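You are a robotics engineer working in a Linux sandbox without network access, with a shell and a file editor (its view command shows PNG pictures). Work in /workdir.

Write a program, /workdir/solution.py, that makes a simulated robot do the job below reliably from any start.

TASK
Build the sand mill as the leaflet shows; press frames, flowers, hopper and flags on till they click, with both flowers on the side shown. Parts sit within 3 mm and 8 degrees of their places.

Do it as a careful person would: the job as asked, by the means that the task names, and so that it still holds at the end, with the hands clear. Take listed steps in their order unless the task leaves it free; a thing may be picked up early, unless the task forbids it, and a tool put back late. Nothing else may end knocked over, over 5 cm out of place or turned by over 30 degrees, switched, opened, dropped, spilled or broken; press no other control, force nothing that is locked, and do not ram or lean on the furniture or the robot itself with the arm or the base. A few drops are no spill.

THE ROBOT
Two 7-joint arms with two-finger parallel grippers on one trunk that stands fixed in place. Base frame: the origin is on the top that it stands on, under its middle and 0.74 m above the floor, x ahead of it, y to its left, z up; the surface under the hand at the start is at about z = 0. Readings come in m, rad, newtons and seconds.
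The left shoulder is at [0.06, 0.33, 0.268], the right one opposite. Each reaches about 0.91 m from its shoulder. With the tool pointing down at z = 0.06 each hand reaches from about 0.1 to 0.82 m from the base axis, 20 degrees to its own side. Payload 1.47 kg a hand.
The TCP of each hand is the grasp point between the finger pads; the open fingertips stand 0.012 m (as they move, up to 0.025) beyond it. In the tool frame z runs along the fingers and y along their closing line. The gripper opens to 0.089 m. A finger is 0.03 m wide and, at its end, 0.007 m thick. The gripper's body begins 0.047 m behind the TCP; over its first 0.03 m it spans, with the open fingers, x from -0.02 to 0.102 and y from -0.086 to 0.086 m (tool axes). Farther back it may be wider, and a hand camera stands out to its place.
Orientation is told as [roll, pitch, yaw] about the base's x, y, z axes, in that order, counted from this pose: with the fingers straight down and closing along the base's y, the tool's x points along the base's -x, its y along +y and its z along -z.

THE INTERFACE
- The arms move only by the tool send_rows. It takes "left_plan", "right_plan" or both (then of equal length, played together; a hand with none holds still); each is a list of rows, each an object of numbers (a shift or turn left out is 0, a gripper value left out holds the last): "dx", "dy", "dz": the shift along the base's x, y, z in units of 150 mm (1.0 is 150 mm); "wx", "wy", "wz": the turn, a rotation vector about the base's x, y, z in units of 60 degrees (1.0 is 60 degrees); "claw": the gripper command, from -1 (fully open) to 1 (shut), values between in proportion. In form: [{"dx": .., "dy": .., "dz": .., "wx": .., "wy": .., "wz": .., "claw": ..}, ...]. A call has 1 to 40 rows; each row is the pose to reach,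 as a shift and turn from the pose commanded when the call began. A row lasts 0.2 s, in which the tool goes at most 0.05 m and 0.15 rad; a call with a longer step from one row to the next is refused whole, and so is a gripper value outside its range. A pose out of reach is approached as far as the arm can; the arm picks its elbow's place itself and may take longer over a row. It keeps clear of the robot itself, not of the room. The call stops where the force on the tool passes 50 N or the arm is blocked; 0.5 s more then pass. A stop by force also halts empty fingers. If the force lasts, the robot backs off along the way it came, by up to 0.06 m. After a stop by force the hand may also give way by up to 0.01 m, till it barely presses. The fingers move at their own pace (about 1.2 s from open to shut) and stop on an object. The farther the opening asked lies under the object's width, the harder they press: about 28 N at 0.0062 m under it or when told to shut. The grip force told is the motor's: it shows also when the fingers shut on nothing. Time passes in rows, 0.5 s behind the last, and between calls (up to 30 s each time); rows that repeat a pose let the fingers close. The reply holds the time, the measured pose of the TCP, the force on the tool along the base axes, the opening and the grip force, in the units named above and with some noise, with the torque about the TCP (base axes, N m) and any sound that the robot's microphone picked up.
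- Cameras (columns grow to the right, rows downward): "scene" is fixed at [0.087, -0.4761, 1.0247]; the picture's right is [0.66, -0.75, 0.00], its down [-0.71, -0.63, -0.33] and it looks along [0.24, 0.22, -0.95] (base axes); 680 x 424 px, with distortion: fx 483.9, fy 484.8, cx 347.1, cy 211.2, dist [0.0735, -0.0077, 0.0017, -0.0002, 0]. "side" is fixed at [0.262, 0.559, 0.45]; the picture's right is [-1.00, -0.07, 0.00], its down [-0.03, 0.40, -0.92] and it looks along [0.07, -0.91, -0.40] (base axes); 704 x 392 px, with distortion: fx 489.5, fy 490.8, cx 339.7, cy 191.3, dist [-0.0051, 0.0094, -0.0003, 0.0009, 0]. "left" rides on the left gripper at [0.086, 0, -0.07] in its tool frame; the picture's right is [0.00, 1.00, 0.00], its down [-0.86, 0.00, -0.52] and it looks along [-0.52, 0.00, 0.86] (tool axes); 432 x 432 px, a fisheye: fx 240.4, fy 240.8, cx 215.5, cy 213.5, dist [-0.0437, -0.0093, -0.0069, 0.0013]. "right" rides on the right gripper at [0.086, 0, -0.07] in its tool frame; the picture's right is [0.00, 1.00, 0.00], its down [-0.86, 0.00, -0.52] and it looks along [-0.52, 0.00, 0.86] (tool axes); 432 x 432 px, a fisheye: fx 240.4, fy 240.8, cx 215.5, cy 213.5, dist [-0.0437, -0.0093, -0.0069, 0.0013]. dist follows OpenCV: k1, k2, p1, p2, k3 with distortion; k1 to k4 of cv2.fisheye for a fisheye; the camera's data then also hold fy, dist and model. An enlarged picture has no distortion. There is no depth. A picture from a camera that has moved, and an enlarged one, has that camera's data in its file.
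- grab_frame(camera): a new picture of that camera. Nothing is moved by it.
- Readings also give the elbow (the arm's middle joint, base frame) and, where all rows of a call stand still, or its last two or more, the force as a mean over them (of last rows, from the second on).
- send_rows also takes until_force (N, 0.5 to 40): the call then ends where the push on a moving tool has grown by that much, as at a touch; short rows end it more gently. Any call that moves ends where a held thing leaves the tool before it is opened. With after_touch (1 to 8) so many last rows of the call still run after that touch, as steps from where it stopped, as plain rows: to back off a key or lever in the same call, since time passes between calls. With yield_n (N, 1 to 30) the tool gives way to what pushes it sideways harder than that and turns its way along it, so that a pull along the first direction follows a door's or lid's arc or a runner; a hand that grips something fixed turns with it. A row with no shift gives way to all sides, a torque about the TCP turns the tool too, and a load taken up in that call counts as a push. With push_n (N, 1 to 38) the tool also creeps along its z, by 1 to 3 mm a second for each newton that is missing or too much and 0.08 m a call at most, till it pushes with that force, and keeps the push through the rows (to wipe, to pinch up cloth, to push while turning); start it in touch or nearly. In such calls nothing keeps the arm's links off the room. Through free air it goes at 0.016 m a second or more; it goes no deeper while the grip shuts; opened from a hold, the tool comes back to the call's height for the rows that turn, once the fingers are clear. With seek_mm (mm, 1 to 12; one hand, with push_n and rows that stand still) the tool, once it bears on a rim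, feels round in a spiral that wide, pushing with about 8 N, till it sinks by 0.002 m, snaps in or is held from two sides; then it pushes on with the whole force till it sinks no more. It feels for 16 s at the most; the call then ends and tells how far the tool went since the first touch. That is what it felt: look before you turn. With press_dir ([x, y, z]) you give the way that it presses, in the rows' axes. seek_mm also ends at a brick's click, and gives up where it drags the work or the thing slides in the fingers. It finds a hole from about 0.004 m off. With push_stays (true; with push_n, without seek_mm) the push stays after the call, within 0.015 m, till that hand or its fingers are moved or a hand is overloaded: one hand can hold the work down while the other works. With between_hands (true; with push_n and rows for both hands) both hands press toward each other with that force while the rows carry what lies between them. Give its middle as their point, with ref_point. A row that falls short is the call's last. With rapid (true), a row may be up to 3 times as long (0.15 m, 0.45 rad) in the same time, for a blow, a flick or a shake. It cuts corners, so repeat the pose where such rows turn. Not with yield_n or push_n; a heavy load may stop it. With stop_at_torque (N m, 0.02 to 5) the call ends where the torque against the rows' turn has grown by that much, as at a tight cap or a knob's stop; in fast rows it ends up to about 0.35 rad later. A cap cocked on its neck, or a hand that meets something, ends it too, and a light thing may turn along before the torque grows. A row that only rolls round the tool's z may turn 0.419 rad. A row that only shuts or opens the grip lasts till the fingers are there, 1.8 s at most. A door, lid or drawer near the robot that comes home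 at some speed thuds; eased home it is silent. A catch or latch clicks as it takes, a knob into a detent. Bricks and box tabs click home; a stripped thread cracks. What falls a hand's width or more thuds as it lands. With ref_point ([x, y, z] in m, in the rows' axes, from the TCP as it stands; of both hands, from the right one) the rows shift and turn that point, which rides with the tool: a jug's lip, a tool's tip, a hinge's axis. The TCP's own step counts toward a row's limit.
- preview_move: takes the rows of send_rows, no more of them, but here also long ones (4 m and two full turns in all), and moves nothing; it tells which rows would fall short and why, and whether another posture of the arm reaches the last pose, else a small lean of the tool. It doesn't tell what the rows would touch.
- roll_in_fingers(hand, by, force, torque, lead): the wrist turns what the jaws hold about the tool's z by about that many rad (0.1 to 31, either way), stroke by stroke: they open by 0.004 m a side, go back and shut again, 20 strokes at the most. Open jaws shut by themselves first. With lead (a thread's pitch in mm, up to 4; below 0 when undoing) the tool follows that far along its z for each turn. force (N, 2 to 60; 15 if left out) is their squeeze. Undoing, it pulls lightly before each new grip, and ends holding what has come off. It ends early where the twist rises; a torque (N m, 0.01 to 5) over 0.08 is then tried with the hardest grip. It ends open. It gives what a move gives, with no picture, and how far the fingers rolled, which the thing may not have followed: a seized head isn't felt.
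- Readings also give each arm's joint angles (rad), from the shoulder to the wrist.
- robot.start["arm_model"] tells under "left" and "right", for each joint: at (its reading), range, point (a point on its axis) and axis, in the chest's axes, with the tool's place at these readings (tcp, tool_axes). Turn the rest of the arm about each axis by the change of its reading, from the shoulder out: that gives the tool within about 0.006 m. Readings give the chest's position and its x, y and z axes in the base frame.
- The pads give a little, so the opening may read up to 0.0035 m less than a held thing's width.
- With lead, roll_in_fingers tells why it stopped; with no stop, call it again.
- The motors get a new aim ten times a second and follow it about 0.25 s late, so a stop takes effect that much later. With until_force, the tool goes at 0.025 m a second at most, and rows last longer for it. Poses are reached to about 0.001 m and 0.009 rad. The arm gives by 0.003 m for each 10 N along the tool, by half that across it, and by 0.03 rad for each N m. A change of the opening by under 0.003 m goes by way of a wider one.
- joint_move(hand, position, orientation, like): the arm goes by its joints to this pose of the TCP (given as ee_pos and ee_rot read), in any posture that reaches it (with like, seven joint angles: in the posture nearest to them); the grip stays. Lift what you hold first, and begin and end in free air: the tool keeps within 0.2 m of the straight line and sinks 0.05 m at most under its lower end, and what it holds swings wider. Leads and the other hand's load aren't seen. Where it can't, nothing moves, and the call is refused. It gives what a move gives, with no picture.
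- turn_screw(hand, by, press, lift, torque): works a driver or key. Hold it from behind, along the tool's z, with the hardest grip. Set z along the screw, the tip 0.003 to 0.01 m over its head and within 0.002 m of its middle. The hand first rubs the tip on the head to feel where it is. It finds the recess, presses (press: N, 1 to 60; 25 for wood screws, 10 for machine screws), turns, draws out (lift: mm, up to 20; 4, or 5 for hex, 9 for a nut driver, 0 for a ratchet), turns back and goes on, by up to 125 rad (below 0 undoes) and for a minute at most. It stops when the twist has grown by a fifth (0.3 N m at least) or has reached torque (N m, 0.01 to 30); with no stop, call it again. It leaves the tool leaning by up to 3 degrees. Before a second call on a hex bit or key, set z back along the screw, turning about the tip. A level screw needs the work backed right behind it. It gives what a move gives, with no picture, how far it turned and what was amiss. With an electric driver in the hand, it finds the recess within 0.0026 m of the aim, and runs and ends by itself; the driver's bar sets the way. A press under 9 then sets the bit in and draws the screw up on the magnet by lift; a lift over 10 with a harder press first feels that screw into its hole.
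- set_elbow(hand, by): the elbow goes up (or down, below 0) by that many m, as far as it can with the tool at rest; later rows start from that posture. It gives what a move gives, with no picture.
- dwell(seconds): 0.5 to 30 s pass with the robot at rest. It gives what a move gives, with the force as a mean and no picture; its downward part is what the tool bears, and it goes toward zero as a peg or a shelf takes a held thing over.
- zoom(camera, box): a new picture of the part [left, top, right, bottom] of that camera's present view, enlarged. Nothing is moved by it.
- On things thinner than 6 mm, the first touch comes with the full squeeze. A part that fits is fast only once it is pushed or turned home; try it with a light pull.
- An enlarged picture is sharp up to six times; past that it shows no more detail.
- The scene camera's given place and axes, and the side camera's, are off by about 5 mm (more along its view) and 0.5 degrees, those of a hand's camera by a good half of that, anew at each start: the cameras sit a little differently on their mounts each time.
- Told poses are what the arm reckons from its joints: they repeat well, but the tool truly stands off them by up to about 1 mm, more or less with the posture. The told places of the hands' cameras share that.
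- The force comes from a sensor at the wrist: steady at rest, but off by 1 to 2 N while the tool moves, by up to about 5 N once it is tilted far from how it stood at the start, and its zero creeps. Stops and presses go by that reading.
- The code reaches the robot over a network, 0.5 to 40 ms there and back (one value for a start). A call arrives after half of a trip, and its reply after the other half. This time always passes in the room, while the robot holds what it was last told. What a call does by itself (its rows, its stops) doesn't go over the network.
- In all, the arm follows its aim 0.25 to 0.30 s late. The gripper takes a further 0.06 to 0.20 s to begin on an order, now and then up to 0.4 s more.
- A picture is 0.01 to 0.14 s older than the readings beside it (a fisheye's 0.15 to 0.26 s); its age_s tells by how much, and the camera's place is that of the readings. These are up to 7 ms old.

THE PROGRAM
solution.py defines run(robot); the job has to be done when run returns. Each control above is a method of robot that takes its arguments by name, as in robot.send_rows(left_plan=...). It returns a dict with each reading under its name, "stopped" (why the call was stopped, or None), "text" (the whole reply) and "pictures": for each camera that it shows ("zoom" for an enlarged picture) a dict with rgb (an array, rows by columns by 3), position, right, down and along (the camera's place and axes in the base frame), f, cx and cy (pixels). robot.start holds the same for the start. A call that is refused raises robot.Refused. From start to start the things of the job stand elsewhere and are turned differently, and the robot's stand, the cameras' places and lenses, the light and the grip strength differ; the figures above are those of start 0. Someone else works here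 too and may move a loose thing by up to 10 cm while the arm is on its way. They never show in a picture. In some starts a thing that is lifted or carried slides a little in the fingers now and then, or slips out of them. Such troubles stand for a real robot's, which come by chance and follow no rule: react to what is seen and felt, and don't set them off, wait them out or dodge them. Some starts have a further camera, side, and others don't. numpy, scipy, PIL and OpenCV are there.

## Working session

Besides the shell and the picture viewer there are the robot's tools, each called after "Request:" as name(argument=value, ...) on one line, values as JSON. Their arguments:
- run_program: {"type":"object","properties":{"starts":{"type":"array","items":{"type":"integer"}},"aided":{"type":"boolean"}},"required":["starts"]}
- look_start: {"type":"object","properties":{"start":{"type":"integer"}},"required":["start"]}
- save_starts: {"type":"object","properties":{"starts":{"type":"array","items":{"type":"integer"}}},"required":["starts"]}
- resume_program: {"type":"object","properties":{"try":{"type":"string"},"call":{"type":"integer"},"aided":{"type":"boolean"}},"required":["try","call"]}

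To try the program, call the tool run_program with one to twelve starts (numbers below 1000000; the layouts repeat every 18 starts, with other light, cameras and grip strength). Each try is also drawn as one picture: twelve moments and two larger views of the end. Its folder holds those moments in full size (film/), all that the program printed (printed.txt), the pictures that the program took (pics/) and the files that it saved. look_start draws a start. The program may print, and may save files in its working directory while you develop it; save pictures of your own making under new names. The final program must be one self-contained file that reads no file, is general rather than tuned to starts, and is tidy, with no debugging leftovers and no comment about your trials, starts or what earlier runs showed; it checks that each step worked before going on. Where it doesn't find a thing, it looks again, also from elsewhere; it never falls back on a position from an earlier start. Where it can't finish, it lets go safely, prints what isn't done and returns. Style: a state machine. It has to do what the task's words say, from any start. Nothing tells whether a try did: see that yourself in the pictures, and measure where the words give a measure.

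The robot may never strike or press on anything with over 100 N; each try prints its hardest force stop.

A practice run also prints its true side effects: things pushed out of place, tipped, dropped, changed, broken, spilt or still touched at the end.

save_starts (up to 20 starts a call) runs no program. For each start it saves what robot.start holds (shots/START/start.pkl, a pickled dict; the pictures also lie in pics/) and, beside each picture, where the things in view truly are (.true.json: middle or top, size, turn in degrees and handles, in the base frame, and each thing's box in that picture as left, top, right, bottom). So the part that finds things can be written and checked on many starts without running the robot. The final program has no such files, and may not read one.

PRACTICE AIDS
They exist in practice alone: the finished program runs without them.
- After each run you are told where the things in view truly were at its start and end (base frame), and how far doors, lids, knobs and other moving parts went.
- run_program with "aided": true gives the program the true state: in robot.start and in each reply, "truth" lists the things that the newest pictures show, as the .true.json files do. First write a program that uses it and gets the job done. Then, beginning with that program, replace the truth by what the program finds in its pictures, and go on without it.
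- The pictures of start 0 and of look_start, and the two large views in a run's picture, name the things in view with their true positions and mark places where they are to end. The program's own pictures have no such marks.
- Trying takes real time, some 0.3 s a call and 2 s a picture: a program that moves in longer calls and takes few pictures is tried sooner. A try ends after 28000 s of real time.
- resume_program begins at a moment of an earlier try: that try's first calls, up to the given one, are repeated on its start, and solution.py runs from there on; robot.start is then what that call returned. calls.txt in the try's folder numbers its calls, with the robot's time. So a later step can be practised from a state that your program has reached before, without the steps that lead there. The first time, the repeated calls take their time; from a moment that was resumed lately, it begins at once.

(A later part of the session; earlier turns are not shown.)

```bash
cd /workdir && cat src/d_view.py src/l_look.py
```

```text
# ---------------------------------------------------------------------------
# Pictures, and fitting the parts' edges to them
# ---------------------------------------------------------------------------

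HUES = {  # from, to (degrees) and least saturation
    "wood": (18, 42, 0.26), "green": (100, 150, 0.25), "teal": (152, 200, 0.27), "blue": (204, 246, 0.27),
    "purple": (252, 296, 0.22), "pink": (312, 347, 0.3), "red": (347, 374, 0.42),
    "orange": (14, 31, 0.66), "yellow": (39, 64, 0.6)}
SHADES = {"white": "other", "blue": "teal", "pink": "red"}   # what some colours turn into out of the light
COLOURS = ["other", "dark", "white"] + list(HUES)
WOOD = np.array([159.0, 125.0, 86.0])


class Camera:
    """What is learnt about a camera: how it sits off its told place, and its white balance."""

    sigma = (3, 3, 3, 0.35, 0.35, 0.35)

    def __init__(self):
        self.error = np.eye(4)
        self.gains = np.ones(3)

    def nudge(self, change):
        self.error = self.error @ change


class View:
    """A picture with its camera, and the grippers (triangles) and arms (balls) that may hide things in it."""

    def __init__(self, picture, camera, triangles=NOTHING.triangles, balls=np.zeros((0, 4))):
        self.camera, self.triangles, self.balls = camera, triangles, balls
        axes = np.c_[picture["right"], picture["down"], picture["along"]]
        self.told = pose(picture["position"], Rotation.from_matrix(axes).as_matrix())
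        self.sigma = (0.3, 0.3, 0.3, 0.06, 0.06, 0.06)
        self.focal = np.array([picture["f"], picture.get("fy", picture["f"])])
        self.centre = np.array([picture["cx"], picture["cy"]])
        self.model, self.dist = picture.get("model"), picture.get("dist")
        self.rgb = np.asarray(picture["rgb"])
        self.smooth = cv2.GaussianBlur(np.sqrt(self.rgb.astype(np.float32) * 255), (0, 0), 0.8)
        self.size = np.array(self.rgb.shape[1::-1])
        self.gains, self._labels = camera.gains, None

    def copy(self):
        view = copy.copy(self)
        view._labels = self.labels
        return view

    def nudge(self, change):
        self.told = self.told @ change

    @property
    def pose(self):
        return self.told @ self.camera.error

    @property
    def eye(self):
        return self.pose[:3, 3]

    @property
    def labels(self):
        """For each pixel, its index in COLOURS."""
        if self._labels is None:
            rgb = cv2.GaussianBlur(self.rgb.astype(np.float32), (0, 0), 0.7) * np.float32(self.gains / 255)
            h, s, v = cv2.split(cv2.cvtColor(rgb, cv2.COLOR_RGB2HSV))
            labels = np.zeros(h.shape, np.uint8)
            for name, (low, high, least) in HUES.items():
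                labels[((h - low) % 360 < high - low) & (s > least)] = COLOURS.index(name)
            beige = (h > 15) & (h < 60) & (s * (1 - h / 60) < 0.13) & (s < 0.4)
            labels[beige] = COLOURS.index("other")
            labels[(s < 0.2 + 0.06 * beige) & (v > 0.55)] = COLOURS.index("white")
            labels[(h > 43) & (h < 64) & (s > 0.4)] = COLOURS.index("yellow")
            labels[(v < 0.07) | ((v < 0.3) & (s * v < 0.07))] = COLOURS.index("dark")
            self._labels = labels
        return self._labels

    def balance(self):
        """Set the camera's white balance by the table's wood."""
        pixels = self.project(lattice(np.arange(0, 0.42, 0.008), np.arange(-0.46, 0.7, 0.008), [0]))
        u, v = pixels[self.inside(pixels)].astype(int).T
        rgb = cv2.GaussianBlur(self.rgb, (0, 0), 1)[v, u] + 1.0
        tints = rgb / rgb.sum(1, keepdims=True)
        wood = rgb[np.linalg.norm(tints - (0.445, 0.335, 0.22), axis=1) < 0.085]
        if len(wood) > 200:
            self.gains, self._labels = WOOD / np.median(wood, 0), None
            self.camera.gains = self.gains

    def mask(self, colour):
        return self.labels == COLOURS.index(colour)

    def project(self, points, rim=1.04):
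        x, y, z = np.moveaxis(apply(inv(self.pose), points), -1, 0)
        if self.model == "fisheye":
            r = np.hypot(x, y) + 1e-12
            angle = np.minimum(np.arctan2(r, z), 1.4)
            scale = angle * np.polyval([*self.dist[::-1], 1], angle ** 2) / r
            scale = np.where(angle < rim, scale, 100 / r)
            x, y = x * scale, y * scale
        else:
            x, y = x / np.maximum(z, 1e-3), y / np.maximum(z, 1e-3)
            if self.dist is not None:
                k1, k2, p1, p2, k3 = self.dist
                r2 = np.minimum(x * x + y * y, 1.5)
                scale = np.polyval([k3, k2, k1, 1], r2) + 2 * (p1 * y + p2 * x)
                x, y = x * scale + p2 * r2, y * scale + p1 * r2
        return np.stack([x, y], -1) * self.focal + self.centre

    def inside(self, pixels, border=0):
        return ((pixels >= border) & (pixels <= self.size - 1 - border)).all(-1)

    def read(self, image, points, outside=0):
        """The image's values where the points show."""
        pixels = self.project(points)
        u, v = np.moveaxis(np.clip(np.round(pixels), 0, self.size - 1).astype(int), -1, 0)
        return np.where(self.inside(pixels), image[v, u], outside)

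    def shows(self, points, triangles=NOTHING.triangles):
        """Which points lie in the picture, hidden neither by the robot nor by the triangles."""
        eye = self.eye
        rays, centres = points - eye, self.balls[:, :3] - eye
        share = np.clip(rays @ centres.T / (rays ** 2).sum(1)[:, None], 0, 1)
        clear = (np.linalg.norm(share[..., None] * rays[:, None] - centres, axis=2) > self.balls[:, 3]).all(1)
        clear &= self.inside(self.project(points), 4)
        clear[clear] = ~hidden(points[clear], eye, np.concatenate([triangles, self.triangles]))
        return clear

    def silhouette(self, triangles):
        a, b, c = np.moveaxis(triangles - self.eye, 1, 0)
        corners = self.project(triangles[(np.cross(b, a) * c).sum(1) > 0])
        image = np.zeros(self.rgb.shape[:2], np.uint8)
        for t in np.round(corners[(np.abs(corners) < 4000).all((1, 2))] * 16).astype(np.int32):
            cv2.fillConvexPoly(image, t, 1, shift=4)
        return image


class Matches:
    """The visible edge points of some parts in a view, and the picture's edges across each."""

    def __init__(self, view, body, cover, reach):
        eye = view.eye
        rows = []
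        for kind, T in body.pieces:
            points, ways = apply(T, kind.edge_points), kind.edge_ways @ T[:3, :3].T
            a, b = np.einsum("nkj,nj->kn", ways[:, 1:], unit(eye - points))
            outline = a * b < 0
            crease = ((ways[:, 1] * ways[:, 2]).sum(1) < 0.6) & (np.maximum(a, b) > 0.1)
            colour = np.full(len(points), COLOURS.index(kind.colour))
            rows.append(np.c_[points, ways[:, 0], ways[:, 1] + ways[:, 2], outline, colour][outline | crease])
        rows = np.concatenate(rows)
        rows = rows[view.shows(rows[:, :3], cover)]
        self.points = rows[:, :3]
        if len(rows):
            self._search(view, rows[:, 3:6], rows[:, 6:9], rows[:, 9:10] > 0, rows[:, 10:], reach)

    def _search(self, view, tangents, outwards, outline, colour, reach):
        pixels = view.project(self.points)
        slopes = np.stack([view.project(self.points + 1e-5 * a) - pixels for a in np.eye(3)], 2) / 1e-5
        along = unit(np.einsum("nij,nj->ni", slopes, tangents))
        across = along[:, ::-1] * [-1, 1]
        across[np.einsum("ni,nij,nj->n", across, slopes, outwards) < 0] *= -1
        self.slopes = np.einsum("ni,nij->nj", across, slopes)
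        self.scale = np.linalg.norm(self.slopes, axis=1)
        span = int(np.clip(2.5 * reach * np.median(self.scale), 4, 40))
        steps = np.arange(-span - 2, span + 3)
        grid = (pixels[:, None] + across[:, None] * steps[:, None]).astype(np.float32)
        profile = sum(cv2.remap(view.smooth, grid + np.float32(side * along[:, None]), None, cv2.INTER_CUBIC,
                                borderMode=cv2.BORDER_REPLICATE) for side in (-1.5, 0, 1.5)) / 3
        change = np.linalg.norm(profile[:, 2:] - profile[:, :-2], axis=2)
        before, here, after = change[:, :-2], change[:, 1:-1], change[:, 2:]
        peak = (here > before) & (here >= after) & (here > 5)
        labels = cv2.remap(view.labels, grid, None, cv2.INTER_NEAREST)
        own = (labels == colour) | (labels == COLOURS.index("red")) & (colour == COLOURS.index("pink"))
        inner, outer = own[:, :-4] | own[:, 1:-3], own[:, 4:]
        fitting = np.where(outline, inner * (1 - 0.55 * outer), 0.7 * (inner | outer))
        self.offsets = steps[2:-2] + peak * 0.5 * (before - after) / np.minimum(before - 2 * here + after, -1e-6)
        self.weights = peak * here / (here + 15) * np.maximum(fitting, 0.12)

    def pull(self, guess, reach):
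        """Where the nearest edges lie (pixels across), how sure each is, and its weight in a fit."""
        width = np.maximum(0.75, reach * self.scale)
        near = self.weights * np.exp(-0.5 * ((self.offsets - guess[:, None]) / width[:, None]) ** 2)
        total = near.sum(1) + 1e-9
        sure = total / (total + 0.08)
        return (near * self.offsets).sum(1) / total, sure, sure / width ** 2 / max(6, len(sure) / 40)

    def jacobian(self, frame):
        """Pixels across for each shift and turn of the points in that frame."""
        R = frame[:3, :3]
        return np.c_[self.slopes @ R, np.cross(self.points - frame[:3, 3], self.slopes) @ R]


class Body:
    """Pieces (kind, pose) that move as one in a fit.

    sigma tells how far they may be off (mm and degrees) along and about the axes of the frame.
    After a fit, score is the share of their visible edge that the pictures confirm.
    """

    def __init__(self, pieces, sigma, frame=None, only_in=None):
        self.pieces, self.sigma, self.only_in = list(pieces), sigma, only_in
        kind, T = self.pieces[0]
        self.frame = pose(apply(T, kind.middle)) if frame is None else frame
        self.score, self.points = 0.0, 0

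    @property
    def pose(self):
        return self.pieces[0][1]

    def nudge(self, change):
        motion = self.frame @ change @ inv(self.frame)
        self.pieces = [(kind, motion @ T) for kind, T in self.pieces]
        self.frame = self.frame @ change


def triangles_of(pieces):
    return np.concatenate([NOTHING.triangles] + [apply(T, kind.mesh.triangles) for kind, T in pieces])


def fit(bodies, views, others=(), reach=2.5 * MM, cameras=()):
    """Move the bodies (and the cameras' mounts, if given) till their edges lie on those of the views.

    The other pieces only hide things.
    """
    views = {view: view.copy() for view in views}
    pairs = [(body, views[view]) for body in bodies for view in views if body.only_in in (None, view)]
    unknowns = [*bodies, *views.values(), *cameras]
    column = {id(thing): slice(6 * i, 6 * i + 6) for i, thing in enumerate(unknowns)}
    sigma = np.maximum([thing.sigma for thing in unknowns], 1e-3) * np.repeat([MM, DEG], 3)
    stiffness, state = sigma.ravel() ** -2.0, np.zeros(sigma.size)
    for width in np.geomspace(reach, 0.25 * MM, 2 + int(math.log2(reach / (0.25 * MM)))):
        cover = triangles_of([piece for body in bodies for piece in body.pieces] + list(others))
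        terms = []
        for body, view in pairs:
            matches = Matches(view, body, cover, width)
            if len(matches.points):
                J = np.zeros((len(matches.points), sigma.size))
                J[:, column[id(body)]] = matches.jacobian(body.frame)
                for thing in (view, view.camera):
                    if id(thing) in column:
                        J[:, column[id(thing)]] = -matches.jacobian(view.pose)
                terms.append((body, matches, J))
        step = np.zeros(sigma.size)
        for _ in range(8):
            normal, target = np.diag(stiffness), -stiffness * state
            for _, matches, J in terms:
                offsets, _, weights = matches.pull(J @ step, width)
                normal += J.T @ (J * weights[:, None])
                target += J.T @ (weights * offsets)
            step = np.linalg.solve(normal, target)
        state += step
        for thing, change in zip(unknowns, step.reshape(-1, 6)):
            thing.nudge(pose(change[:3]) @ turn(change[3:]))
    for body in bodies:
        sure = np.concatenate([[]] + [m.pull(J @ step, width)[1] for b, m, J in terms if b is body])
        body.score, body.points = sure.sum() / (len(sure) + 4), len(sure)


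# ---------------------------------------------------------------------------
# Looking
# ---------------------------------------------------------------------------

IN_FINGERS = (2, 0.5, 3, 0.7, 2.5, 2)             # how a held part may be off, in the tool's axes
IN_MILL = (1.5, 1.5, 0.3, 0.03, 0.03, 1)          # how the parts of the mill may be off together
OTHER_ARM = (1.5, 1.5, 1.5, 0.2, 0.2, 0.2)        # how one arm may be off the other
# For each hand the stations of a survey: x of the spot looked at and the azimuth of the look.
STATIONS = {"left": ((0.4, 0), (0.2, 150), (0.2, -140), (0.33, -70)),
            "right": ((0.2, -150), (0.4, 20), (0.18, 140), (0.33, -50))}


class Eyes:
    """Keeps the world's model true to the pictures."""

    def __init__(self, rig, world):
        self.rig, self.world = rig, world
        self.surveys = 0
        self.stale = True   # whether something has gone astray since the last survey

    def close_views(self, points, worker=None, margin=8 * MM):
        """Enlarged views of the points from both hands. Places in them count as the working hand reckons them."""
        views = []
        for hand in self.rig.hands:
            view = self.rig.close_view(hand, points, margin)
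            if view:
                view.sigma = OTHER_ARM if hand.other is worker else view.sigma
                views.append(view)
        return views

    def stations(self):
        """Take the hands from station to station over the table, and yield the hand that has got to one."""
        world, (left, right) = self.world, self.rig.hands
        middle = (world.low[1] + 0.35) / 2
        visit(world, left, [left.looking(np.array([0.3, 0.25, 0]), azimuth, 70, 0.48) for azimuth in (-20, 20, -60)])
        for hand, ys in ((right, np.linspace(middle, world.low[1] + 0.2, 4)), (left, np.linspace(0.3, middle + 0.1, 4))):
            for y, (x, azimuth) in zip(ys, STATIONS[hand.name]):
                azimuth += 50 * self.surveys
                if visit(world, hand, [hand.looking(np.array([x, y, 0]), azimuth + aside, elevation, 0.46 / math.sin(elevation * DEG))
                                       for aside in (0, 30, -30, 60, -60) for elevation in (72, 62)]):
                    yield hand

    def green_view(self, hand, view):
        """An enlarged picture of the largest green patch in a hand's view."""
        boxes = cv2.connectedComponentsWithStats(view.mask("green").astype(np.uint8))[2][1:]
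        if not len(boxes):
            return []
        left, top, width, height, _ = boxes[boxes[:, 4].argmax()].tolist()
        box = np.clip([left - 12, top - 12, left + width + 12, top + height + 12], 0, view.size[0])
        return [self.rig.picture("zoom", hand, box=box.tolist())]

    def calibrate(self, base, wide, close):
        """Learn how the hands' cameras sit, from the base seen from all round and from each hand's own fingers."""
        bodies = [body_of(base, 5)] + [Body([(FINGERS, hand.first_pose)], (0.3, 0.2, 0.4, 0.2, 0.2, 0.2), only_in=hand.first_view)
                                       for hand in self.rig.hands]
        for views, reach in ((wide, 8 * MM), (close, 3 * MM), (close, 1.5 * MM)):
            fit(bodies, views + [hand.first_view for hand in self.rig.hands], reach=reach,
                cameras=[hand.camera for hand in self.rig.hands])
            bodies[0] = best_fit(BASE, [bodies[0].pose, bodies[0].pose @ turn(EZ * math.pi)], views, [])
        base.pose = bodies[0].pose

    def survey(self):
        """Look the whole table over, and find the mill and the loose parts."""
        world, wide, close = self.world, [], []
        for hand in self.stations():
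            wide.append(self.rig.wide_view(hand))
            close += [] if world.fixtures else self.green_view(hand, wide[-1])
        self.surveys += 1
        if len(wide) < 4:
            raise Lost("the hands could not get round the table")
        if not world.fixtures:
            world.low, world.high = table_corners(wide)
        region = (VOLUME[..., 2] < 0.11) & (world.wall_gaps(VOLUME) > 0) & (VOLUME[..., 0] > world.low[0]) & (VOLUME[..., 1] < 0.55)
        for hand in self.rig.hands:
            region &= np.linalg.norm((VOLUME - hand.arm.shoulder)[..., :2], axis=-1) > 0.07
        for part in world.mill:
            region |= np.linalg.norm(VOLUME - part.middle, axis=-1) < 0.1
        if not world.fixtures:
            base = Finder(wide, region).find(BASE)
            if not base:
                raise Lost("the base was not found")
            self.calibrate(base, wide, close)
            world.loose = [base]
        finder = Finder(wide, region, self.close_views)
        self.take_stock(finder)
        if not world.fixtures:
            self.find_fixtures(finder)
        self.stale = False

    def take_stock(self, finder):
        """Keep what is still where it was, and search for the rest of the kit."""
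        world = self.world
        if world.mill and not finder.confirms(world.mill[0], world.mill[1:]):
            base = finder.find(BASE)
            if not base:
                raise Lost("the base was not found")
            world.site = finder.found.pop().pose
        sure = [part for part in world.mill + world.loose
                if finder.confirms(part, [other for other in world.things if norm(other.middle - part.middle) > 0])]
        doubtful = [seat for seat in world.seats
                    if seat.filled and not any(norm(part.middle - world.seated(seat).middle) == 0 for part in sure)]
        for part in sure:
            finder.note(part)
        world.loose = [part for part in world.loose if part in sure]
        known = [part.kind for part in world.mill + world.loose + [hand.load for hand in self.rig.hands if hand.load]]
        finds = [(kind, finder.find(kind)) for kind in KIT for _ in range(kind.count - known.count(kind))]
        world.loose += [part for _, part in finds if part]
        for seat in doubtful:
            stray = finder.find(seat.kind)
            if stray and norm(stray.middle - world.seated(seat).middle) > 6 * MM:
                world.loose.append(stray)
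                seat.filled = False
        missing = [kind.name for kind, part in finds if not part]
        if missing and (self.surveys < 2 or not world.fixtures):
            raise Lost("not found: " + ", ".join(missing))

    def find_fixtures(self, finder):
        """Place the leaflet, the holders of the frames and of the tools, and whatever else stands about."""
        world = self.world
        places = {kind: [part.pose[:3, 3] * (1, 1, 0) for part in world.loose if part.kind is kind] for kind in KIT}
        rack = Part(RACK, pose(np.mean(places[TALL_FRAME] + places[SHORT_FRAME], 0)))
        stand = Part(STAND, pose(np.mean(places[SPADE] + places[RAKE], 0)))
        world.fixtures = [finder.leaflet(world.loose[0]), rack, stand]
        finder.note(world.fixtures[0])
        world.clutter = finder.clutter((0.16, world.low[1] + 0.03), world.high - 0.03)
        world.ground = 0.0

    def measure(self, bodies, views, others):
        """Fit the bodies, and make sure that the pictures do show them there."""
        for reach in (3 * MM, 7 * MM):
            fit(bodies, views, others, reach)
            cover = triangles_of([piece for body in bodies for piece in body.pieces] + others)
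            doubtful = [body for body in bodies if body.score < max(0.42, 1.05 - colour_share(body.pieces, views, cover))]
            if not doubtful:
                return
        raise Lost(f"the {doubtful[0].pieces[0][0].name} is not where it was expected")

    def locate(self, hand, part):
        """Measure a loose part's pose anew for the hand that is above it. If that fails, the part is forgotten."""
        body = body_of(part)
        self.world.loose.remove(part)
        self.measure([body], self.close_views(part.skin, hand, 12 * MM), near(self.world.things, part.middle, 0.2))
        part.pose = body.pose
        self.world.loose.append(part)

    def held(self, hand):
        return Body([(hand.load.kind, hand.pose @ hand.hold)], IN_FINGERS, hand.pose @ shift(z=15 * MM))

    def offered(self, hand):
        """The pose of the part that the other hand holds out, as this hand reckons it."""
        body = self.held(hand.other)
        body.sigma = np.hypot(body.sigma, 1)
        self.measure([body], self.close_views(apply(body.pose, hand.other.load.kind.skin), hand, 12 * MM), [])
        return body.pose

    def bearers(self, seat, site):
        """What bears a seat as a body, and the rest of the mill."""
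        filled = [other for other in self.world.seats if other.filled]
        body = Body([(other.kind, site @ other.local) for other in seat.bearers], IN_MILL, pose((site @ seat.local)[:3, 3]))
        return body, [(other.kind, site @ other.local) for other in filled if other not in seat.bearers and other is not seat]

    def sight(self, hand, seat, site):
        """Measure how a hand holds its part. Returns the site that the seat's bearers tell."""
        held, (bearers, rest) = self.held(hand), self.bearers(seat, site)
        points = np.r_[apply(held.pose, seat.kind.skin), apply(site @ seat.local, seat.kind.skin)]
        self.measure([held, bearers], self.close_views(points, hand, 30 * MM), rest)
        hand.hold = inv(hand.pose) @ held.pose
        return bearers.pose @ inv(seat.bearers[0].local)

    def inspect(self, hand, seat):
        """Measure the part that should be in a seat. Returns it, and the site that its bearers tell."""
        part, (bearers, rest) = self.world.seated(seat), self.bearers(seat, self.world.site)
        body = Body([part.piece], (2, 2, 2, 3, 3, 3))
        self.measure([body, bearers], self.close_views(part.skin, hand, 30 * MM), rest)
        return Part(seat.kind, body.pose), bearers.pose @ inv(seat.bearers[0].local)

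    def watch(self, hand, pieces, avoid):
        """Put a hand where it sees the pieces well, from another side than the working hand does."""
        worker = hand.other
        points = np.concatenate([apply(T, kind.skin[spread(kind.skin, kind.radius / 5)]) for kind, T in pieces])
        target = points.mean(0)
        cover = np.r_[triangles_of(pieces + near(self.world.things, target, 0.2)),
                      apply(worker.pose, box_triangles(gripper_boxes(worker.width)))]
        first_ray = unit(target - (worker.pose @ worker.mount)[:3, 3])

        def merit(tool):
            view = hand.view_from(tool)
            view.balls, ray = worker.arm.balls(worker.posture), target - view.eye
            ahead = unit(ray) @ view.pose[:3, 2] > math.cos(20 * DEG)
            crossing = min(0.8, norm(np.cross(unit(ray), first_ray)))
            return ahead * view.shows(points, cover).mean() * crossing / max(0.35, norm(ray))

        tools = [hand.looking(target, azimuth, elevation, distance) for azimuth in (-90, -60, -120, -30, -150, -5)
                 for elevation in (20, 32, 45) for distance in (0.34, 0.26, 0.42)]
        merits = np.array([merit(tool) for tool in tools])
        present = 1.4 * merit(hand.pose)
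        visit(self.world, hand, [tools[i] for i in np.argsort(-merits) if merits[i] > present], avoid)
```

```bash
cd /workdir && cat x/dev.py x/mk.py o.sh o3.sh o4.sh x/t17.py
```

```text
# ---- dev harness: logging, picture dumps, resume support
import builtins, pickle, time as _time, os, traceback, base64, zlib, warnings
warnings.filterwarnings('ignore',message='Gimbal');np.set_printoptions(suppress=True,precision=2,linewidth=200)
_f=open('out.txt','w')
def log(*a): builtins.print(*a,file=_f,flush=True)
def print(*a): log('!!',*a);builtins.print(*a)
def P3(T): return '(%s | %s)'%(' '.join('%.1f'%v for v in T[:3,3]/MM),' '.join('%.1f'%v for v in Rotation.from_matrix(T[:3,:3]).as_euler('xyz',degrees=True)))
def D3(A,B):
    d=gap(A,B);return '[%s | %s]'%(' '.join('%.1f'%v for v in d[0]/MM),' '.join('%.1f'%v for v in d[1]/DEG))
CAP=[1100,900];_call=Rig.call;_N=[0];_last=[_time.process_time()];JOB=[None]
def _logged(self,control,**k):
    CAP[0]-=1
    if CAP[0]<0 or _time.process_time()>CAP[1]: raise RuntimeError('CAP')
    cpu=_time.process_time()-_last[0]
    try: r=_call(self,control,**k)
    except Trouble as e:
        log('   REFUSED',control,e);raise
    _N[0]+=1;_last[0]=_time.process_time()
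    s=f"   #{_N[0]} t={self.readings['clock']} cpu {cpu:.1f} {control} {k.get('camera','')}"+' '.join(f'{a}={b}' for a,b in k.items() if a in('until_force','push_n','seek_mm','yield_n','push_stays'))
    for H in self.hands:
        h=H.name
        if k.get('hand')==h or h+'_plan' in k:
            s+=f" {h} {P3(H.pose@TOOL_DOWN)} F{r[h+'_wrist_force']} w{r[h+'_width']*1000:.1f}/{r[h+'_finger_force']:.0f}"
            if control=='joint_move': s+=" q["+' '.join('%.2f'%a for a in H.posture)+f"] dq {np.abs(H.posture-k['like']).max():.2f}"
    ex=[l for l in r['text'].split('\n') if l and not l.startswith(('left_','right_','chest','clock','left joints','right joints','truth','head pan'))] if control not in('zoom','grab_frame') else re.findall('heard.*',r['text'])
    if control not in('dwell','zoom') or ex: log(s,*ex)
    return r
Rig.call=_logged
_K=[0];_views=[None]
def dump(bodies,others):
    _K[0]+=1;ims=[];cover=triangles_of([p for b in bodies for p in b.pieces]+list(others))
    for v in _views[0][:4]:
        im=v.rgb.copy()
        for b in bodies:
            for u in v.project(Matches(v,b,cover,.001).points): cv2.circle(im,tuple(np.round(u*16).astype(int).tolist()),6,(255,0,255) if b.pieces[0][0].colour not in('pink','purple','red') else (0,255,0),-1,cv2.LINE_AA,4)
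        ims.append(cv2.resize(im,(432,432)))
    if ims: cv2.imwrite(f'fit{_K[0]:03d}.jpg',np.concatenate(ims+[0*ims[0]]*(2-len(ims)),1)[...,::-1])
    return cover
_measure=Eyes.measure
def measure(self,bodies,views,others):
    before=[b.pose for b in bodies]
    try: _measure(self,bodies,views,others)
    finally:
        cover=dump(bodies,others)
        for b,T in zip(bodies,before): log(f'  fit{_K[0]}',b.pieces[0][0].name,'s %.2f c %.2f n %d v%d'%(b.score,colour_share(b.pieces,views,cover),b.points,len(views)),P3(b.pose),'moved',D3(T,b.pose))
Eyes.measure=measure
def _wrap(cls,name,after):
    f=getattr(cls,name)
    def g(self,*a,**k):
        r=f(self,*a,**k);after(self,r,*a);return r
    setattr(cls,name,g)
_wrap(Eyes,'calibrate',lambda s,r,*a:[log('  CAM',h.name,P3(h.camera.error)) for h in s.rig.hands])
_wrap(Eyes,'sight',lambda s,r,h,*a:log('  HOLD',P3(h.hold)))
_wrap(Eyes,'inspect',lambda s,r,h,seat:log('  CHECK',seat.kind.name,'%.1f mm %.1f deg'%tuple(np.array(seat.kind.miss(r[0].pose,r[1]@seat.local))/(MM,DEG)),P3(inv(r[1])@r[0].pose)))
def _found(s,r,kind):
    log('  FIND',kind.name,r and P3(r.pose),DEBUG);DEBUG.clear()
_wrap(Finder,'find',_found)
_SV=[]
def _keep(s,r,pic,hand):
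    if not JOB[0].world.fixtures: _SV.append((hand.name,pic,r.triangles.astype(np.float32),r.balls));pickle.dump(_SV,open('sv.pkl','wb'))
_wrap(Rig,'view',_keep)
_KINDS={k.name:k for k in KIT+[RACK,STAND,LEAFLET]};SNAP={}
def snapshot(J,state):
    W=J.world;pp=lambda L:[(p.kind.name,p.pose) for p in L];e=J.errand
    SNAP['static']=dict(low=W.low,high=W.high,clutter=W.clutter.astype(np.float16),fixtures=pp(W.fixtures))
    SNAP.setdefault(_N[0],dict(state=state,site=W.site,filled=[s.filled for s in W.seats],locals=[s.local for s in W.seats],loose=pp(W.loose),clicks=J.rig.clicks,surveys=J.eyes.surveys,
      readings={k:v for k,v in J.rig.readings.items() if k.startswith(('left_','right_'))},
      hands=[(h.camera.error,h.camera.gains,h.aim,h.hold,bool(h.load)) for h in J.hands],
      errand=e and (pp([e.part])[0],W.loose.index(e.part) if e.part in W.loose else None,J.hands.index(e.hand),vars(e.grasp),e.seat and W.seats.index(e.seat),e.handed_over)))
    pickle.dump(SNAP,open('snap.pkl','wb'))
def restore(J,S,s):
    W=J.world;pp=lambda L:[Part(_KINDS[n],T) for n,T in L]
    W.low,W.high,W.clutter,W.fixtures,W.ground=S['low'],S['high'],S['clutter'].astype(float),pp(S['fixtures']),0.
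    W.site,W.loose,J.rig.snaps,J.eyes.surveys=s['site'],pp(s['loose']),s['clicks'],s['surveys']
    J.eyes.stale=False
    for a,b in zip(W.seats,s.get('locals',[])): a.local=b
    for a,b in zip(W.seats,s['filled']): a.filled=b
    e=s['errand']
    if e: J.errand=Errand(pp([e[0]])[0] if e[1] is None else W.loose[e[1]],J.hands[e[2]],Grasp(**e[3]),None if e[4] is None else W.seats[e[4]],e[5])
    for h,(h.camera.error,h.camera.gains,h.aim,h.hold,l) in zip(J.hands,s['hands']): h.load=J.errand.part if l else None
    return State[s['state']]
HOOK=[lambda J,state:None]
def _state(st):
    f=getattr(Job,st.name.lower())
    def g(self):
        e=self.errand
        log('==',_N[0],st.name,'clicks',self.rig.clicks,*([e.part.kind.name,e.hand.name,'seat',e.seat and self.world.seats.index(e.seat),'HO'*e.handed_over,P3(e.part.pose),'lean %d'%(lean(e.part.pose@e.grasp.tool)/DEG),'cost %.1f'%e.cost] if st is State.PICK_UP else []))
        snapshot(self,st.name)
        if HOOK[0](self,st): return None
        return f(self)
    setattr(Job,st.name.lower(),g)
for _s in State: _state(_s)
RESUME=None;MOST_TROUBLES=6
def run(robot):
    try:
        first=State.SURVEY
        if RESUME:
            S,s,_N[0]=pickle.loads(zlib.decompress(base64.b64decode(RESUME)))
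            st=dict(robot.start);st.update(robot.dwell(seconds=0.5));st['pictures']={h:robot.grab_frame(camera=h)['pictures'][h] for h in('left','right')};st['pictures']['scene']=st['pictures']['left'];robot.start=st;_N[0]+=3
        J=JOB[0]=Job(robot)
        if RESUME: first=restore(J,S,s)
        J.run(first)
    except Exception: log(traceback.format_exc());builtins.print('EXC',traceback.format_exc()[-300:])
# python3 x/mk.py [extra] [run call]
import sys,glob,pickle,zlib,base64,ast
s=''.join(open(f).read() for f in sorted(glob.glob('src/*.py'))).replace('    unknowns = [*bodies','    _views[0] = list(views.values())\n    unknowns = [*bodies')+open('x/dev.py').read()
a=sys.argv[1:]
if a and not a[0][0].isdigit(): s+=open(f'x/{a.pop(0)}.py').read()
if a:
    d=glob.glob(f'runs/{a[0]}*');assert len(d)==1,d
    S=pickle.load(open(d[0]+'/snap.pkl','rb'));s+=f"\nRESUME={base64.b64encode(zlib.compress(pickle.dumps((S['static'],S[int(a[1])],int(a[1])))))!r}\n"
ast.parse(s);open('solution.py','w').write(s)
d=$(ls -d runs/${1:-}* | tail -1); cut -c1-400 $d/out.txt
# compact log: sh o3.sh run [from-regex] [to-regex]
sh o.sh $1 | sed -n "/${2:-.}/,/${3:-ZZZZ}/p" | sed 's/ q\[[^]]*\]//; s/stopped in row.*as was asked.*/STOP/; s/ t=[0-9.]* cpu [0-9.]*//; s/send_rows *//; s/until_force=/u/' | cut -c1-170
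# summary of runs: sh o4.sh prefix
for d in runs/$1*; do echo "--- $d"; python3 - $d <<'PY'
import sys,re
o=[];cpu=0
for l in open(sys.argv[1]+'/out.txt'):
    m=re.search(r'cpu ([\d.]+)',l);cpu+=float(m[1]) if m else 0
    if l.startswith('=='):
        w=l.split();st=w[2]
        if st=='PICK_UP': o.append('| '+w[1]+':'+re.sub(r'ight|eft|seat |frame |wheel ','',l.split(None,5)[5].split('(')[0]).strip().replace('None','ASIDE'))
        elif st not in('PLAN','INSERT','INSPECT','PUT_DOWN','HAND_OVER'): o.append(w[1]+':'+st)
    elif 'heard' in l: o.append(l.split()[0]+'<'+','.join(re.findall('snap|pop|click|thud|crack',l.split('heard')[1]))+'>')
    elif l.startswith('!!'): o.append('\n  '+l.strip()[:150]+'\n')
    elif 'CHECK' in l: o.append('%s/%s'%re.search(r'([\d.]+) mm ([\d.]+) deg',l).groups())
    elif l.startswith('Traceback'): o.append('TRACEBACK')
print(*o,'cpu %d'%cpu)
PY
done
exec(open('x/ld.py').read())
for run,call in(('037_start11',683),('037_start11',434),('037_start0',738),('037_start0',498),('037_start8',496),('037_start16',541)):
    J=load(run,call)
    S=pickle.load(open(f'runs/{run}/snap.pkl','rb'))[call]
    for new,old in zip((11,12,13),(13,11,12)): J.world.seats[new].local=S['locals'][old];J.world.seats[new].filled=S['filled'][old]
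    for i in(1,2,5,6,11,14,15,9):
        s=J.world.seats[i]
        if s.filled:
            t=time.time();e=reseating_errand(J.world,J.hands,s);print(run,call,i,e and (e.hand.name,'lean %d'%(lean(e.part.pose@e.grasp.tool)/DEG),round(e.grasp.opening/MM),round(float(e.cost),2)),'%.1fs'%(time.time()-t))
```

```bash
cd /workdir && cat src/h_world.py src/j_grasp.py src/i_move.py
```

```text
# ---------------------------------------------------------------------------
# What stands where
# ---------------------------------------------------------------------------

def best_run(values):
    """First and last index of the run of values with the greatest sum."""
    sums = np.r_[0, np.cumsum(values)]
    end = int(np.argmax(sums - np.minimum.accumulate(sums)))
    return int(np.argmin(sums[:end + 1])), end - 1


def table_corners(views):
    """The least and the greatest x and y of the table's top."""
    xs, ys = np.arange(-0.4, 1.0, 4 * MM), np.arange(-1.3, 1.3, 2 * MM)
    labels = np.array([view.read(view.labels, lattice(xs, ys, [0])[:, :, 0], COLOURS.index("dark")) for view in views])
    wood, wall = ((labels == COLOURS.index(name)).sum(0) for name in ("wood", "other"))
    table = 2 * wood > wall
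    right, left = best_run(table[(xs > 0.1) & (xs < 0.6)].mean(0) - 0.2)
    near, far = best_run(table[:, right:left].mean(1) - 0.1)
    return np.array([xs[near], ys[right]]), np.array([xs[far], ys[left]])


@dataclass(eq=False)
class Seat:
    """A part's place in the mill."""

    kind: Kind
    local: np.ndarray   # its pose in the base's frame
    bearers: list       # the seats of the parts that guide and bear it
    free: float         # so far out of the seat it is free of them
    drop: float = 0.0   # so far out it is let go; with 0 it is pressed in till it clicks
    filled: bool = False
    reseats: int = 0    # how often its part has been pressed in anew

    @property
    def clicks(self):
        return bool(self.bearers) and not self.drop

    @property
    def backed(self):
        """Whether pressing the part in would shove or tip the mill, were it not for the other hand."""
        return self.kind in (FLOWER, FLAG)


def leaflet_seats():
    """The seats in the leaflet's order. The base's sockets are on its +y side, and the flowers go on +x."""
    seats = []

    def add(kind, place, bearers, free, drop=0, axes=np.eye(4)):
        seats.append(Seat(kind, pose(np.array(place) * MM) @ axes, bearers, free * MM, drop * MM))
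        return seats[-1]

    across, level = turn(EZ * 90 * DEG), turn(EY * 90 * DEG)
    base = add(BASE, (0, 0, 0), [], 0)
    lower = [base] + [add(TALL_FRAME, (x, 0, 16), [base], 10, axes=across) for x in (-30, 30)]
    big_wheel = add(BIG_WHEEL, (0, 0, 55.6), lower, 51, 11, level)
    floor = add(FLOOR, (0, 0, 95.8), lower, 7.5, 5.5)
    upper = [floor] + [add(SHORT_FRAME, (x, 0, 107.8), [floor], 10, axes=across) for x in (-30, 30)]
    small_wheel = add(SMALL_WHEEL, (0, 0, 138.6), upper, 42, 11, level)
    roof = add(ROOF, (0, 0, 169.7), upper, 7.5, 5.5)
    add(FLOWER, (38, 0, 55.6), [big_wheel], 10, axes=level)
    add(FLOWER, (38, 0, 138.6), [small_wheel], 10, axes=level)
    hopper = add(HOPPER, (0, 0, 176.7), [roof], 9)
    add(RAKE, (62, 40, 5), [base], 23, 6)
    add(SPADE, (-62, 40, 5), [base], 23, 6)
    add(FLAG, (42, 0, 181.7), [roof, hopper], 9)
    add(FLAG, (-42, 0, 181.7), [roof, hopper], 9)
    add(SIEVE, (0, 0, 212), [roof, hopper], 12, 3)
    return seats


class World:
    """The table, with walls at its right and far edges, and the things on it."""

    def __init__(self, views):
        for view in views:
            view.balance()
        self.low, self.high = table_corners(views)
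        self.ground = 0.29   # all below is taken as filled until it has been looked at
        self.site = None     # where the mill is built
        self.seats = leaflet_seats()
        self.loose, self.fixtures = [], []
        self.clutter = np.zeros((0, 3))

    def but(self, **changes):
        world = copy.copy(self)
        vars(world).update(changes)
        return world

    def without(self, *parts):
        return self.but(loose=[part for part in self.loose if part not in parts])

    def before(self, seat):
        """The world with the mill built up to that seat."""
        return self.but(seats=[replace(earlier, filled=True) for earlier in self.seats[:self.seats.index(seat)]])

    def seated(self, seat):
        return Part(seat.kind, self.site @ seat.local)

    def way_out(self, seat):
        return self.site[:3, 0] if seat.kind is FLOWER else EZ

    @property
    def mill(self):
        return [self.seated(seat) for seat in self.seats if seat.filled]

    @property
    def open_seats(self):
        return [seat for seat in self.seats if not seat.filled]

    @property
    def things(self):
        return self.mill + self.loose + self.fixtures

    def points(self):
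        return np.concatenate([self.clutter] + [part.skin for part in self.things])

    def wall_gaps(self, points):
        return np.minimum(points[..., 1] - self.low[1], self.high[0] - points[..., 0])


# ---------------------------------------------------------------------------
# Ways to hold the parts
# ---------------------------------------------------------------------------

@dataclass(eq=False)
class Grasp:
    tool: np.ndarray   # the tool's pose in the part's frame
    width: float
    opening: float     # of the fingers on their way in and out
    cost: float
    seats: bool        # whether the part may be put into the mill by it
    spins: bool        # whether it fits at any turn about the part's z

    def closed_at(self, width):
        """Whether fingers that have stopped at that width hold the part as meant."""
        return abs(width - self.width) < 2 * MM + 0.08 * self.width

    def likeness(self, other):
        """From 1 where the fingertips of both grasps come down in the same places, toward 0."""
        a, b = (apply(g.tool, [(0, side * g.opening / 2, tip_reach(g.opening)) for side in (-1, 1)]) for g in (self, other))
        return math.exp(-min(norm(a - b), norm(a - b[::-1])) / (10 * MM))

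    def twins(self, part):
        """The like grasps round the part's z. On something round, one of them closes level."""
        if self.spins or not part.kind.folds:
            level = heading(part.pose[2]) - heading(self.tool[:, 1]) + 90 * DEG
            angles = level + np.arange(0, 360, 15) * DEG
        else:
            angles = np.arange(0, 360, 360 // part.kind.folds) * DEG
        return [replace(self, tool=turn(EZ * angle) @ self.tool) for angle in angles]


def pinches(point, approach, across, width, depth, pitches, gape=16, cost=0.0, seats=False, spins=False):
    """Grasps that close across a point, with the pads' foremost corner so deep beyond it (all in mm).

    The tool comes along the approach, pitched either way about the closing line, with its camera on either side.
    """
    grasps = []
    for pitch in sorted({sign * pitch * DEG for pitch in pitches for sign in (1, -1)}):
        z = turn(across * pitch)[:3, :3] @ approach
        tips = (point + approach * (depth - 14 * abs(math.sin(pitch)))) * MM
        for y in (across, -across):
            tool = pose(tips - z * tip_reach(width * MM), np.c_[np.cross(y, z), y, z])
            opening = min((width + gape) * MM, WIDE_OPEN)
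            grasps.append(Grasp(tool, width * MM, opening, cost + 1.5 * pitch ** 2, seats, spins))
    return grasps


def frame_grasps(notch):
    grasps = pinches((0, 0, notch + 12), -EZ, EY, 7.7, 0, (0, 15, 30), 18, seats=True)
    return grasps + pinches((0, 0, 8), -EY, EX, 55.5, 2.5, (0, 20))


def wheel_grasps(radius):
    grasps = pinches((0, 0, 0), -EX, EY, 2 * radius - 3, 0.6 * radius, (0,), 18, seats=True)
    return grasps + pinches((0, 0, 41), -EX, EY, 6, 8, (0, 25))


def plate_grasps():
    grasps = []
    for x in (0, 18):
        grasps += pinches((x, 0, 6), -EZ, EY, 58, 4.6, (0, 15, 30), cost=x / 20, seats=True)
        grasps += pinches((x, 0, 6), -EZ, EY, 58, 4.6, (0,), 7, cost=1.5 + x / 20, seats=True)
    return grasps + pinches((24, 0, 6), EZ, EY, 58, 4.6, (0, 20)) + pinches((28, 29, 6), -EY, EZ, 12, 12, (0, 25))


def flower_grasps():
    from_face = pinches((0, 0, 11.5), -EZ, EY, 36.5, 9.3, (20, 30, 40), seats=True)
    camera_on_top = [grasp for grasp in from_face if grasp.tool[2, 0] < 0]
    return (camera_on_top + pinches((0, 0, 11.5), -EZ, EY, 36.5, 8, (0, 55))
            + pinches((0, 0, 0), EZ, EY, 14.8, 7, (0, 25), spins=True))


def tool_grasps(blade):
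    grasps = pinches((0, 0, blade), -EZ, EY, 3.8, 0, (0, 15, 25, 35, 45, 60), 9, seats=True)
    return grasps + pinches((0, 0, 32), -EY, EX, 7.6, 2.4, (0,), spins=True)


def flag_grasps():
    grasps = pinches((0, 0, 51), -EZ, EX, 6.8, 0, (0, 15, 30), 12, seats=True)
    for (i, z), (j, depth), (k, gape) in itertools.product(enumerate((26, 19)), enumerate((6, 3.4, 2.4)), enumerate((14, 7))):
        grasps += pinches((0, 0, z), -EX, EY, 6.8, depth, (0, 20, 40), gape, 0.3 * i + 0.4 * j + k, spins=True)
    return grasps


def waist_grasps(notch):
    """Grasps from the side on a frame that stands in the finished tower."""
    return [grasp for gape, cost in ((12, 0), (5, 1)) for depth in (7, 4)
            for grasp in pinches((0, 0, notch - 5), -EY, EX, 50.5, depth, (15, 25, 35, 45), gape, cost + 2 / depth)]


GRASPS = {
    BASE: [grasp for x in (-30, 30) for grasp in pinches((x, 0, 16), -EZ, EX, 18, 10.5, (0, 15), seats=True)],
    TALL_FRAME: frame_grasps(36.6), SHORT_FRAME: frame_grasps(20), BIG_WHEEL: wheel_grasps(32), SMALL_WHEEL: wheel_grasps(24),
    FLOOR: plate_grasps(), ROOF: plate_grasps(), FLOWER: flower_grasps(), FLAG: flag_grasps(),
    SPADE: tool_grasps(70), RAKE: tool_grasps(62),
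    HOPPER: (pinches((0, 0, 39), -EZ, EY, 58.2, 10, (0, 15, 30, 45), seats=True)
             + pinches((0, 0, 39), -EX, EY, 58.2, 10, (0, 20)) + pinches((0, 0, 0), EZ, EY, 15.6, 8, (0, 25))),
    SIEVE: (pinches((0, 0, 28), -EZ, EY, 13, 17, (0, 15, 30), 14, seats=True)
            + pinches((0, 0, 2), EZ, EY, 50, 8, (0, 25, 50)))}
WAIST_GRASPS = {TALL_FRAME: waist_grasps(36.6), SHORT_FRAME: waist_grasps(27.8)}


# ---------------------------------------------------------------------------
# Free ways for the arms
# ---------------------------------------------------------------------------

JOINT_LEVERS = np.array([0.5, 0.55, 0.45, 0.45, 0.25, 0.28, 0.1])   # about how far each joint swings things


class Space:
    """The room that one arm has, as things stand now."""

    def __init__(self, world, hand, avoid=np.zeros((0, 4))):
        self.world, self.hand, self.arm = world, hand, hand.arm
        points = world.points()
        self.things = cKDTree(np.r_[points[spread(points, 7 * MM)], [-EZ]])
        self.avoid = np.r_[TRUNK_BALLS, hand.other.arm.balls(hand.other.posture)[self.arm.links == 0], avoid]
        self.tool = hand.tool_balls()

    def spare(self, postures, at_work=False):
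        """For each posture, the least gap beyond the margins. At work the gripper may be near things."""
        links = np.r_[self.arm.links, np.full(len(self.tool), 7)]
        balls = np.concatenate([self.arm.balls(postures), balls_at(self.arm.tool_at(postures), self.tool)], 1)
        outer = balls[:, (links >= 3) & (links < (7 if at_work else 8))]
        centres, radii = outer[..., :3], outer[..., 3]
        upper = balls[:, links == 2]
        gaps = [self.world.wall_gaps(centres) - radii - (12 if at_work else 22) * MM,
                self.world.wall_gaps(upper[..., :3]) - upper[..., 3] - 8 * MM,
                centres[..., 2] - radii - self.world.ground - 15 * MM,
                self.things.query(centres, distance_upper_bound=0.085)[0] - radii - 14 * MM,
                (ball_gaps(balls, self.avoid).min(2) - (10 * (links < 7) if at_work else 20) * MM)[:, links >= 2],
                ball_gaps(balls[:, links >= 5], balls[:, links <= 2]).min(2) - (32 if at_work else 25) * MM,
                ball_gaps(balls[:, links == 7], balls[:, (links == 3) | (links == 4)]).min(2) - 20 * MM]
        return np.concatenate(gaps, 1).min(1)

    def strains(self, goals, at_work=False):
        """For each of many poses, the strain of the easiest free posture."""
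        postures, strains = self.arm.choices(goals)
        reached = np.isfinite(strains)
        if reached.any():
            strains[reached] += np.where(self.spare(postures[reached], at_work) > 0, 0, np.inf)
        return strains.min(1)

    def passable(self, a, b, allowances):
        """Whether the straight way between two postures is free. At its ends it may be as tight as allowed."""
        length = norm((b - a) * JOINT_LEVERS)
        along = np.linspace(0, length, 2 + int(length / 0.015))
        least = sum(allowance * np.clip(1.3 - d / 0.08, 0, 1) for allowance, d in zip(allowances, (along, length - along)))
        postures = np.linspace(a, b, len(along))
        return all((self.spare(postures[part]) >= least[part]).all() for part in (slice(None, None, 5), slice(None)))

    def route(self, goal):
        """Postures to pass on a free way to the goal posture, or None."""
        ends = np.array([self.hand.posture, goal])
        allowances = np.minimum(self.spare(ends) - 2 * MM, 0)
        if self.passable(*ends, allowances):
            return [goal]
        nodes = np.r_[ends, self.byways(ends)]
        allowances = np.r_[allowances, np.zeros(len(nodes) - 2)]
        lengths = np.linalg.norm((nodes[:, None] - nodes) * JOINT_LEVERS, axis=2) + 0.12
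        lengths[0, 1] = lengths[1, 0] = 0
        free = set()
        for _ in range(1200):
            before = dijkstra(lengths, indices=0, return_predecessors=True)[1]
            way = [1]
            while way[0] > 0:
                way.insert(0, before[way[0]])
            if way[0] < 0:
                break
            for i, j in zip(way, way[1:]):
                if (i, j) not in free and not self.passable(nodes[i], nodes[j], allowances[[i, j]]):
                    lengths[i, j] = lengths[j, i] = 0
                    for k in {i, j} - {0, 1}:
                        lengths[k] *= 1.1
                    break
                free.add((i, j))
            else:
                return list(nodes[way[1:]])
        return None

    def byways(self, ends):
        """Free postures above, behind and between two postures."""
        tools = self.arm.tool_at(ends)
        raised = [(moved(T @ shift(z=-back), EZ * rise), q) for T, q in zip(tools, ends)
                  for back in (0, 0.05, 0.12) for rise in (0.02, 0.07, 0.14, 0.24)]
        postures, good = self.arm.solve(*map(np.array, zip(*raised)))
        spreads = np.linspace(0.02, 0.4, 500)[:, None] / np.maximum(JOINT_LEVERS, 0.3)
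        scattered = ends[0] + RANDOM.random((500, 1)) * (ends[1] - ends[0]) + RANDOM.normal(size=(500, 7)) * spreads
        scattered = np.clip(scattered, self.arm.limits[:, 0] + 0.15, self.arm.limits[:, 1] - 0.15)
        postures = np.r_[postures[good], scattered]
        places = self.arm.tool_at(postures)[:, :3, 3]
        postures = postures[(self.spare(postures) > 5 * MM) & (places[:, 0] > self.world.low[0]) & (places[:, 2] < 0.6)]
        return np.r_[postures[:60], RANDOM.permutation(postures[60:])[:60]]

    def path(self, posture, poses, allowance=0.0):
        """The postures that rows through the poses lead to from a first one, or None if they are not free."""
        path = self.arm.follow(posture, [T for A, B in zip(poses, poses[1:]) for T in line(A, B, 0.03, 0.2)])
        return path if path is not None and self.spare(path, at_work=True).min() > -allowance else None

    def work(self, poses):
        """The easiest postures in which rows lead through the poses, or None."""
        for posture in self.arm.postures(poses[0]):
            if self.spare(posture[None], at_work=True)[0] > 0:
                path = self.path(posture, poses)
                if path is not None:
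                    return path
        return None


def hop(hand, start, end, goal, splits=4):
    """Go straight from one posture to another: by the joints, in halves if need be, or at last by rows."""
    places = hand.arm.tool_at(np.linspace(start, end, 9))[:, :3, 3]
    bulge = np.linalg.norm(places - np.linspace(places[0], places[-1], 9), axis=1).max()
    short = not splits or norm((end - start) * JOINT_LEVERS) < 0.08
    if short or bulge < 0.12 and places[[0, -1], 2].min() - places[:, 2].min() < 0.03:
        with contextlib.suppress(Refusal):
            return hand.jump(end, goal)
    if short:
        return hand.glide(goal, 25 * MM)
    middle = (start + end) / 2
    hop(hand, start, middle, hand.arm.tool_at(middle), splits - 1)
    return hop(hand, middle, end, goal, splits - 1)


def travel(world, hand, posture, goal):
    """Take a hand round everything to the goal pose in about that posture. Tells whether there was a way."""
    route = Space(world, hand, hand.other.balls()).route(posture) or []
    for node in route:
        hop(hand, hand.posture, node, goal if node is route[-1] else hand.arm.tool_at(node))
    return bool(route)


def visit(world, hand, goals, avoid=np.zeros((0, 4))):
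    """Take a hand to the first of the goals that it can get to in free air. Tells whether there was one."""
    space = Space(world, hand, np.r_[hand.other.balls(), avoid])
    for goal in goals:
        for posture in hand.arm.postures(goal):
            if space.spare(posture[None])[0] > 5 * MM and travel(world, hand, posture, goal):
                return True
    return False


def perches(world, hand):
    """Poses high up on a hand's own side, from which it overlooks the mill if it can."""
    target = world.site[:3, 3] + 0.08 * EZ
    poses = [hand.looking(target, azimuth, elevation, distance) for distance in (0.38, 0.48, 0.58)
             for elevation in (40, 55) for azimuth in (-80, -55, -105, -30)]
    return poses + [moved(TOOL_DOWN, hand.arm.shoulder + (x, y, 0.15)) for y in (0, 0.15) for x in (0.3, 0.4, 0.2)]


def make_way(world, hand, balls):
    """Take a hand out of the room that the balls need. Tells whether it is out."""
    if ball_gaps(hand.balls()[np.sum(hand.arm.links < 2):], balls).min() > 24 * MM:
        return True
    return hand.exit is None and visit(world, hand, perches(world, hand), balls)


def reach(world, hand, poses):
    """Take a hand to the first of the poses so that rows lead through the others. Returns the postures on that way."""
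    space = Space(world, hand)
    path = space.work(poses)
    if path is None or not make_way(world, hand.other, hand.balls(path)):
        raise Trouble(f"no room to work for the {hand.name} hand")
    if not travel(world, hand, path[0], poses[0]):
        make_way(world, hand.other, hand.balls(np.r_[np.linspace(hand.posture, path[0], 6), path]))
        if not travel(world, hand, path[0], poses[0]):
            raise Trouble(f"no free way for the {hand.name} arm")
    path = space.path(hand.posture, poses, allowance=8 * MM)
    if path is None:
        raise Trouble(f"the {hand.name} arm arrived in a posture that leaves it no room")
    return path
```

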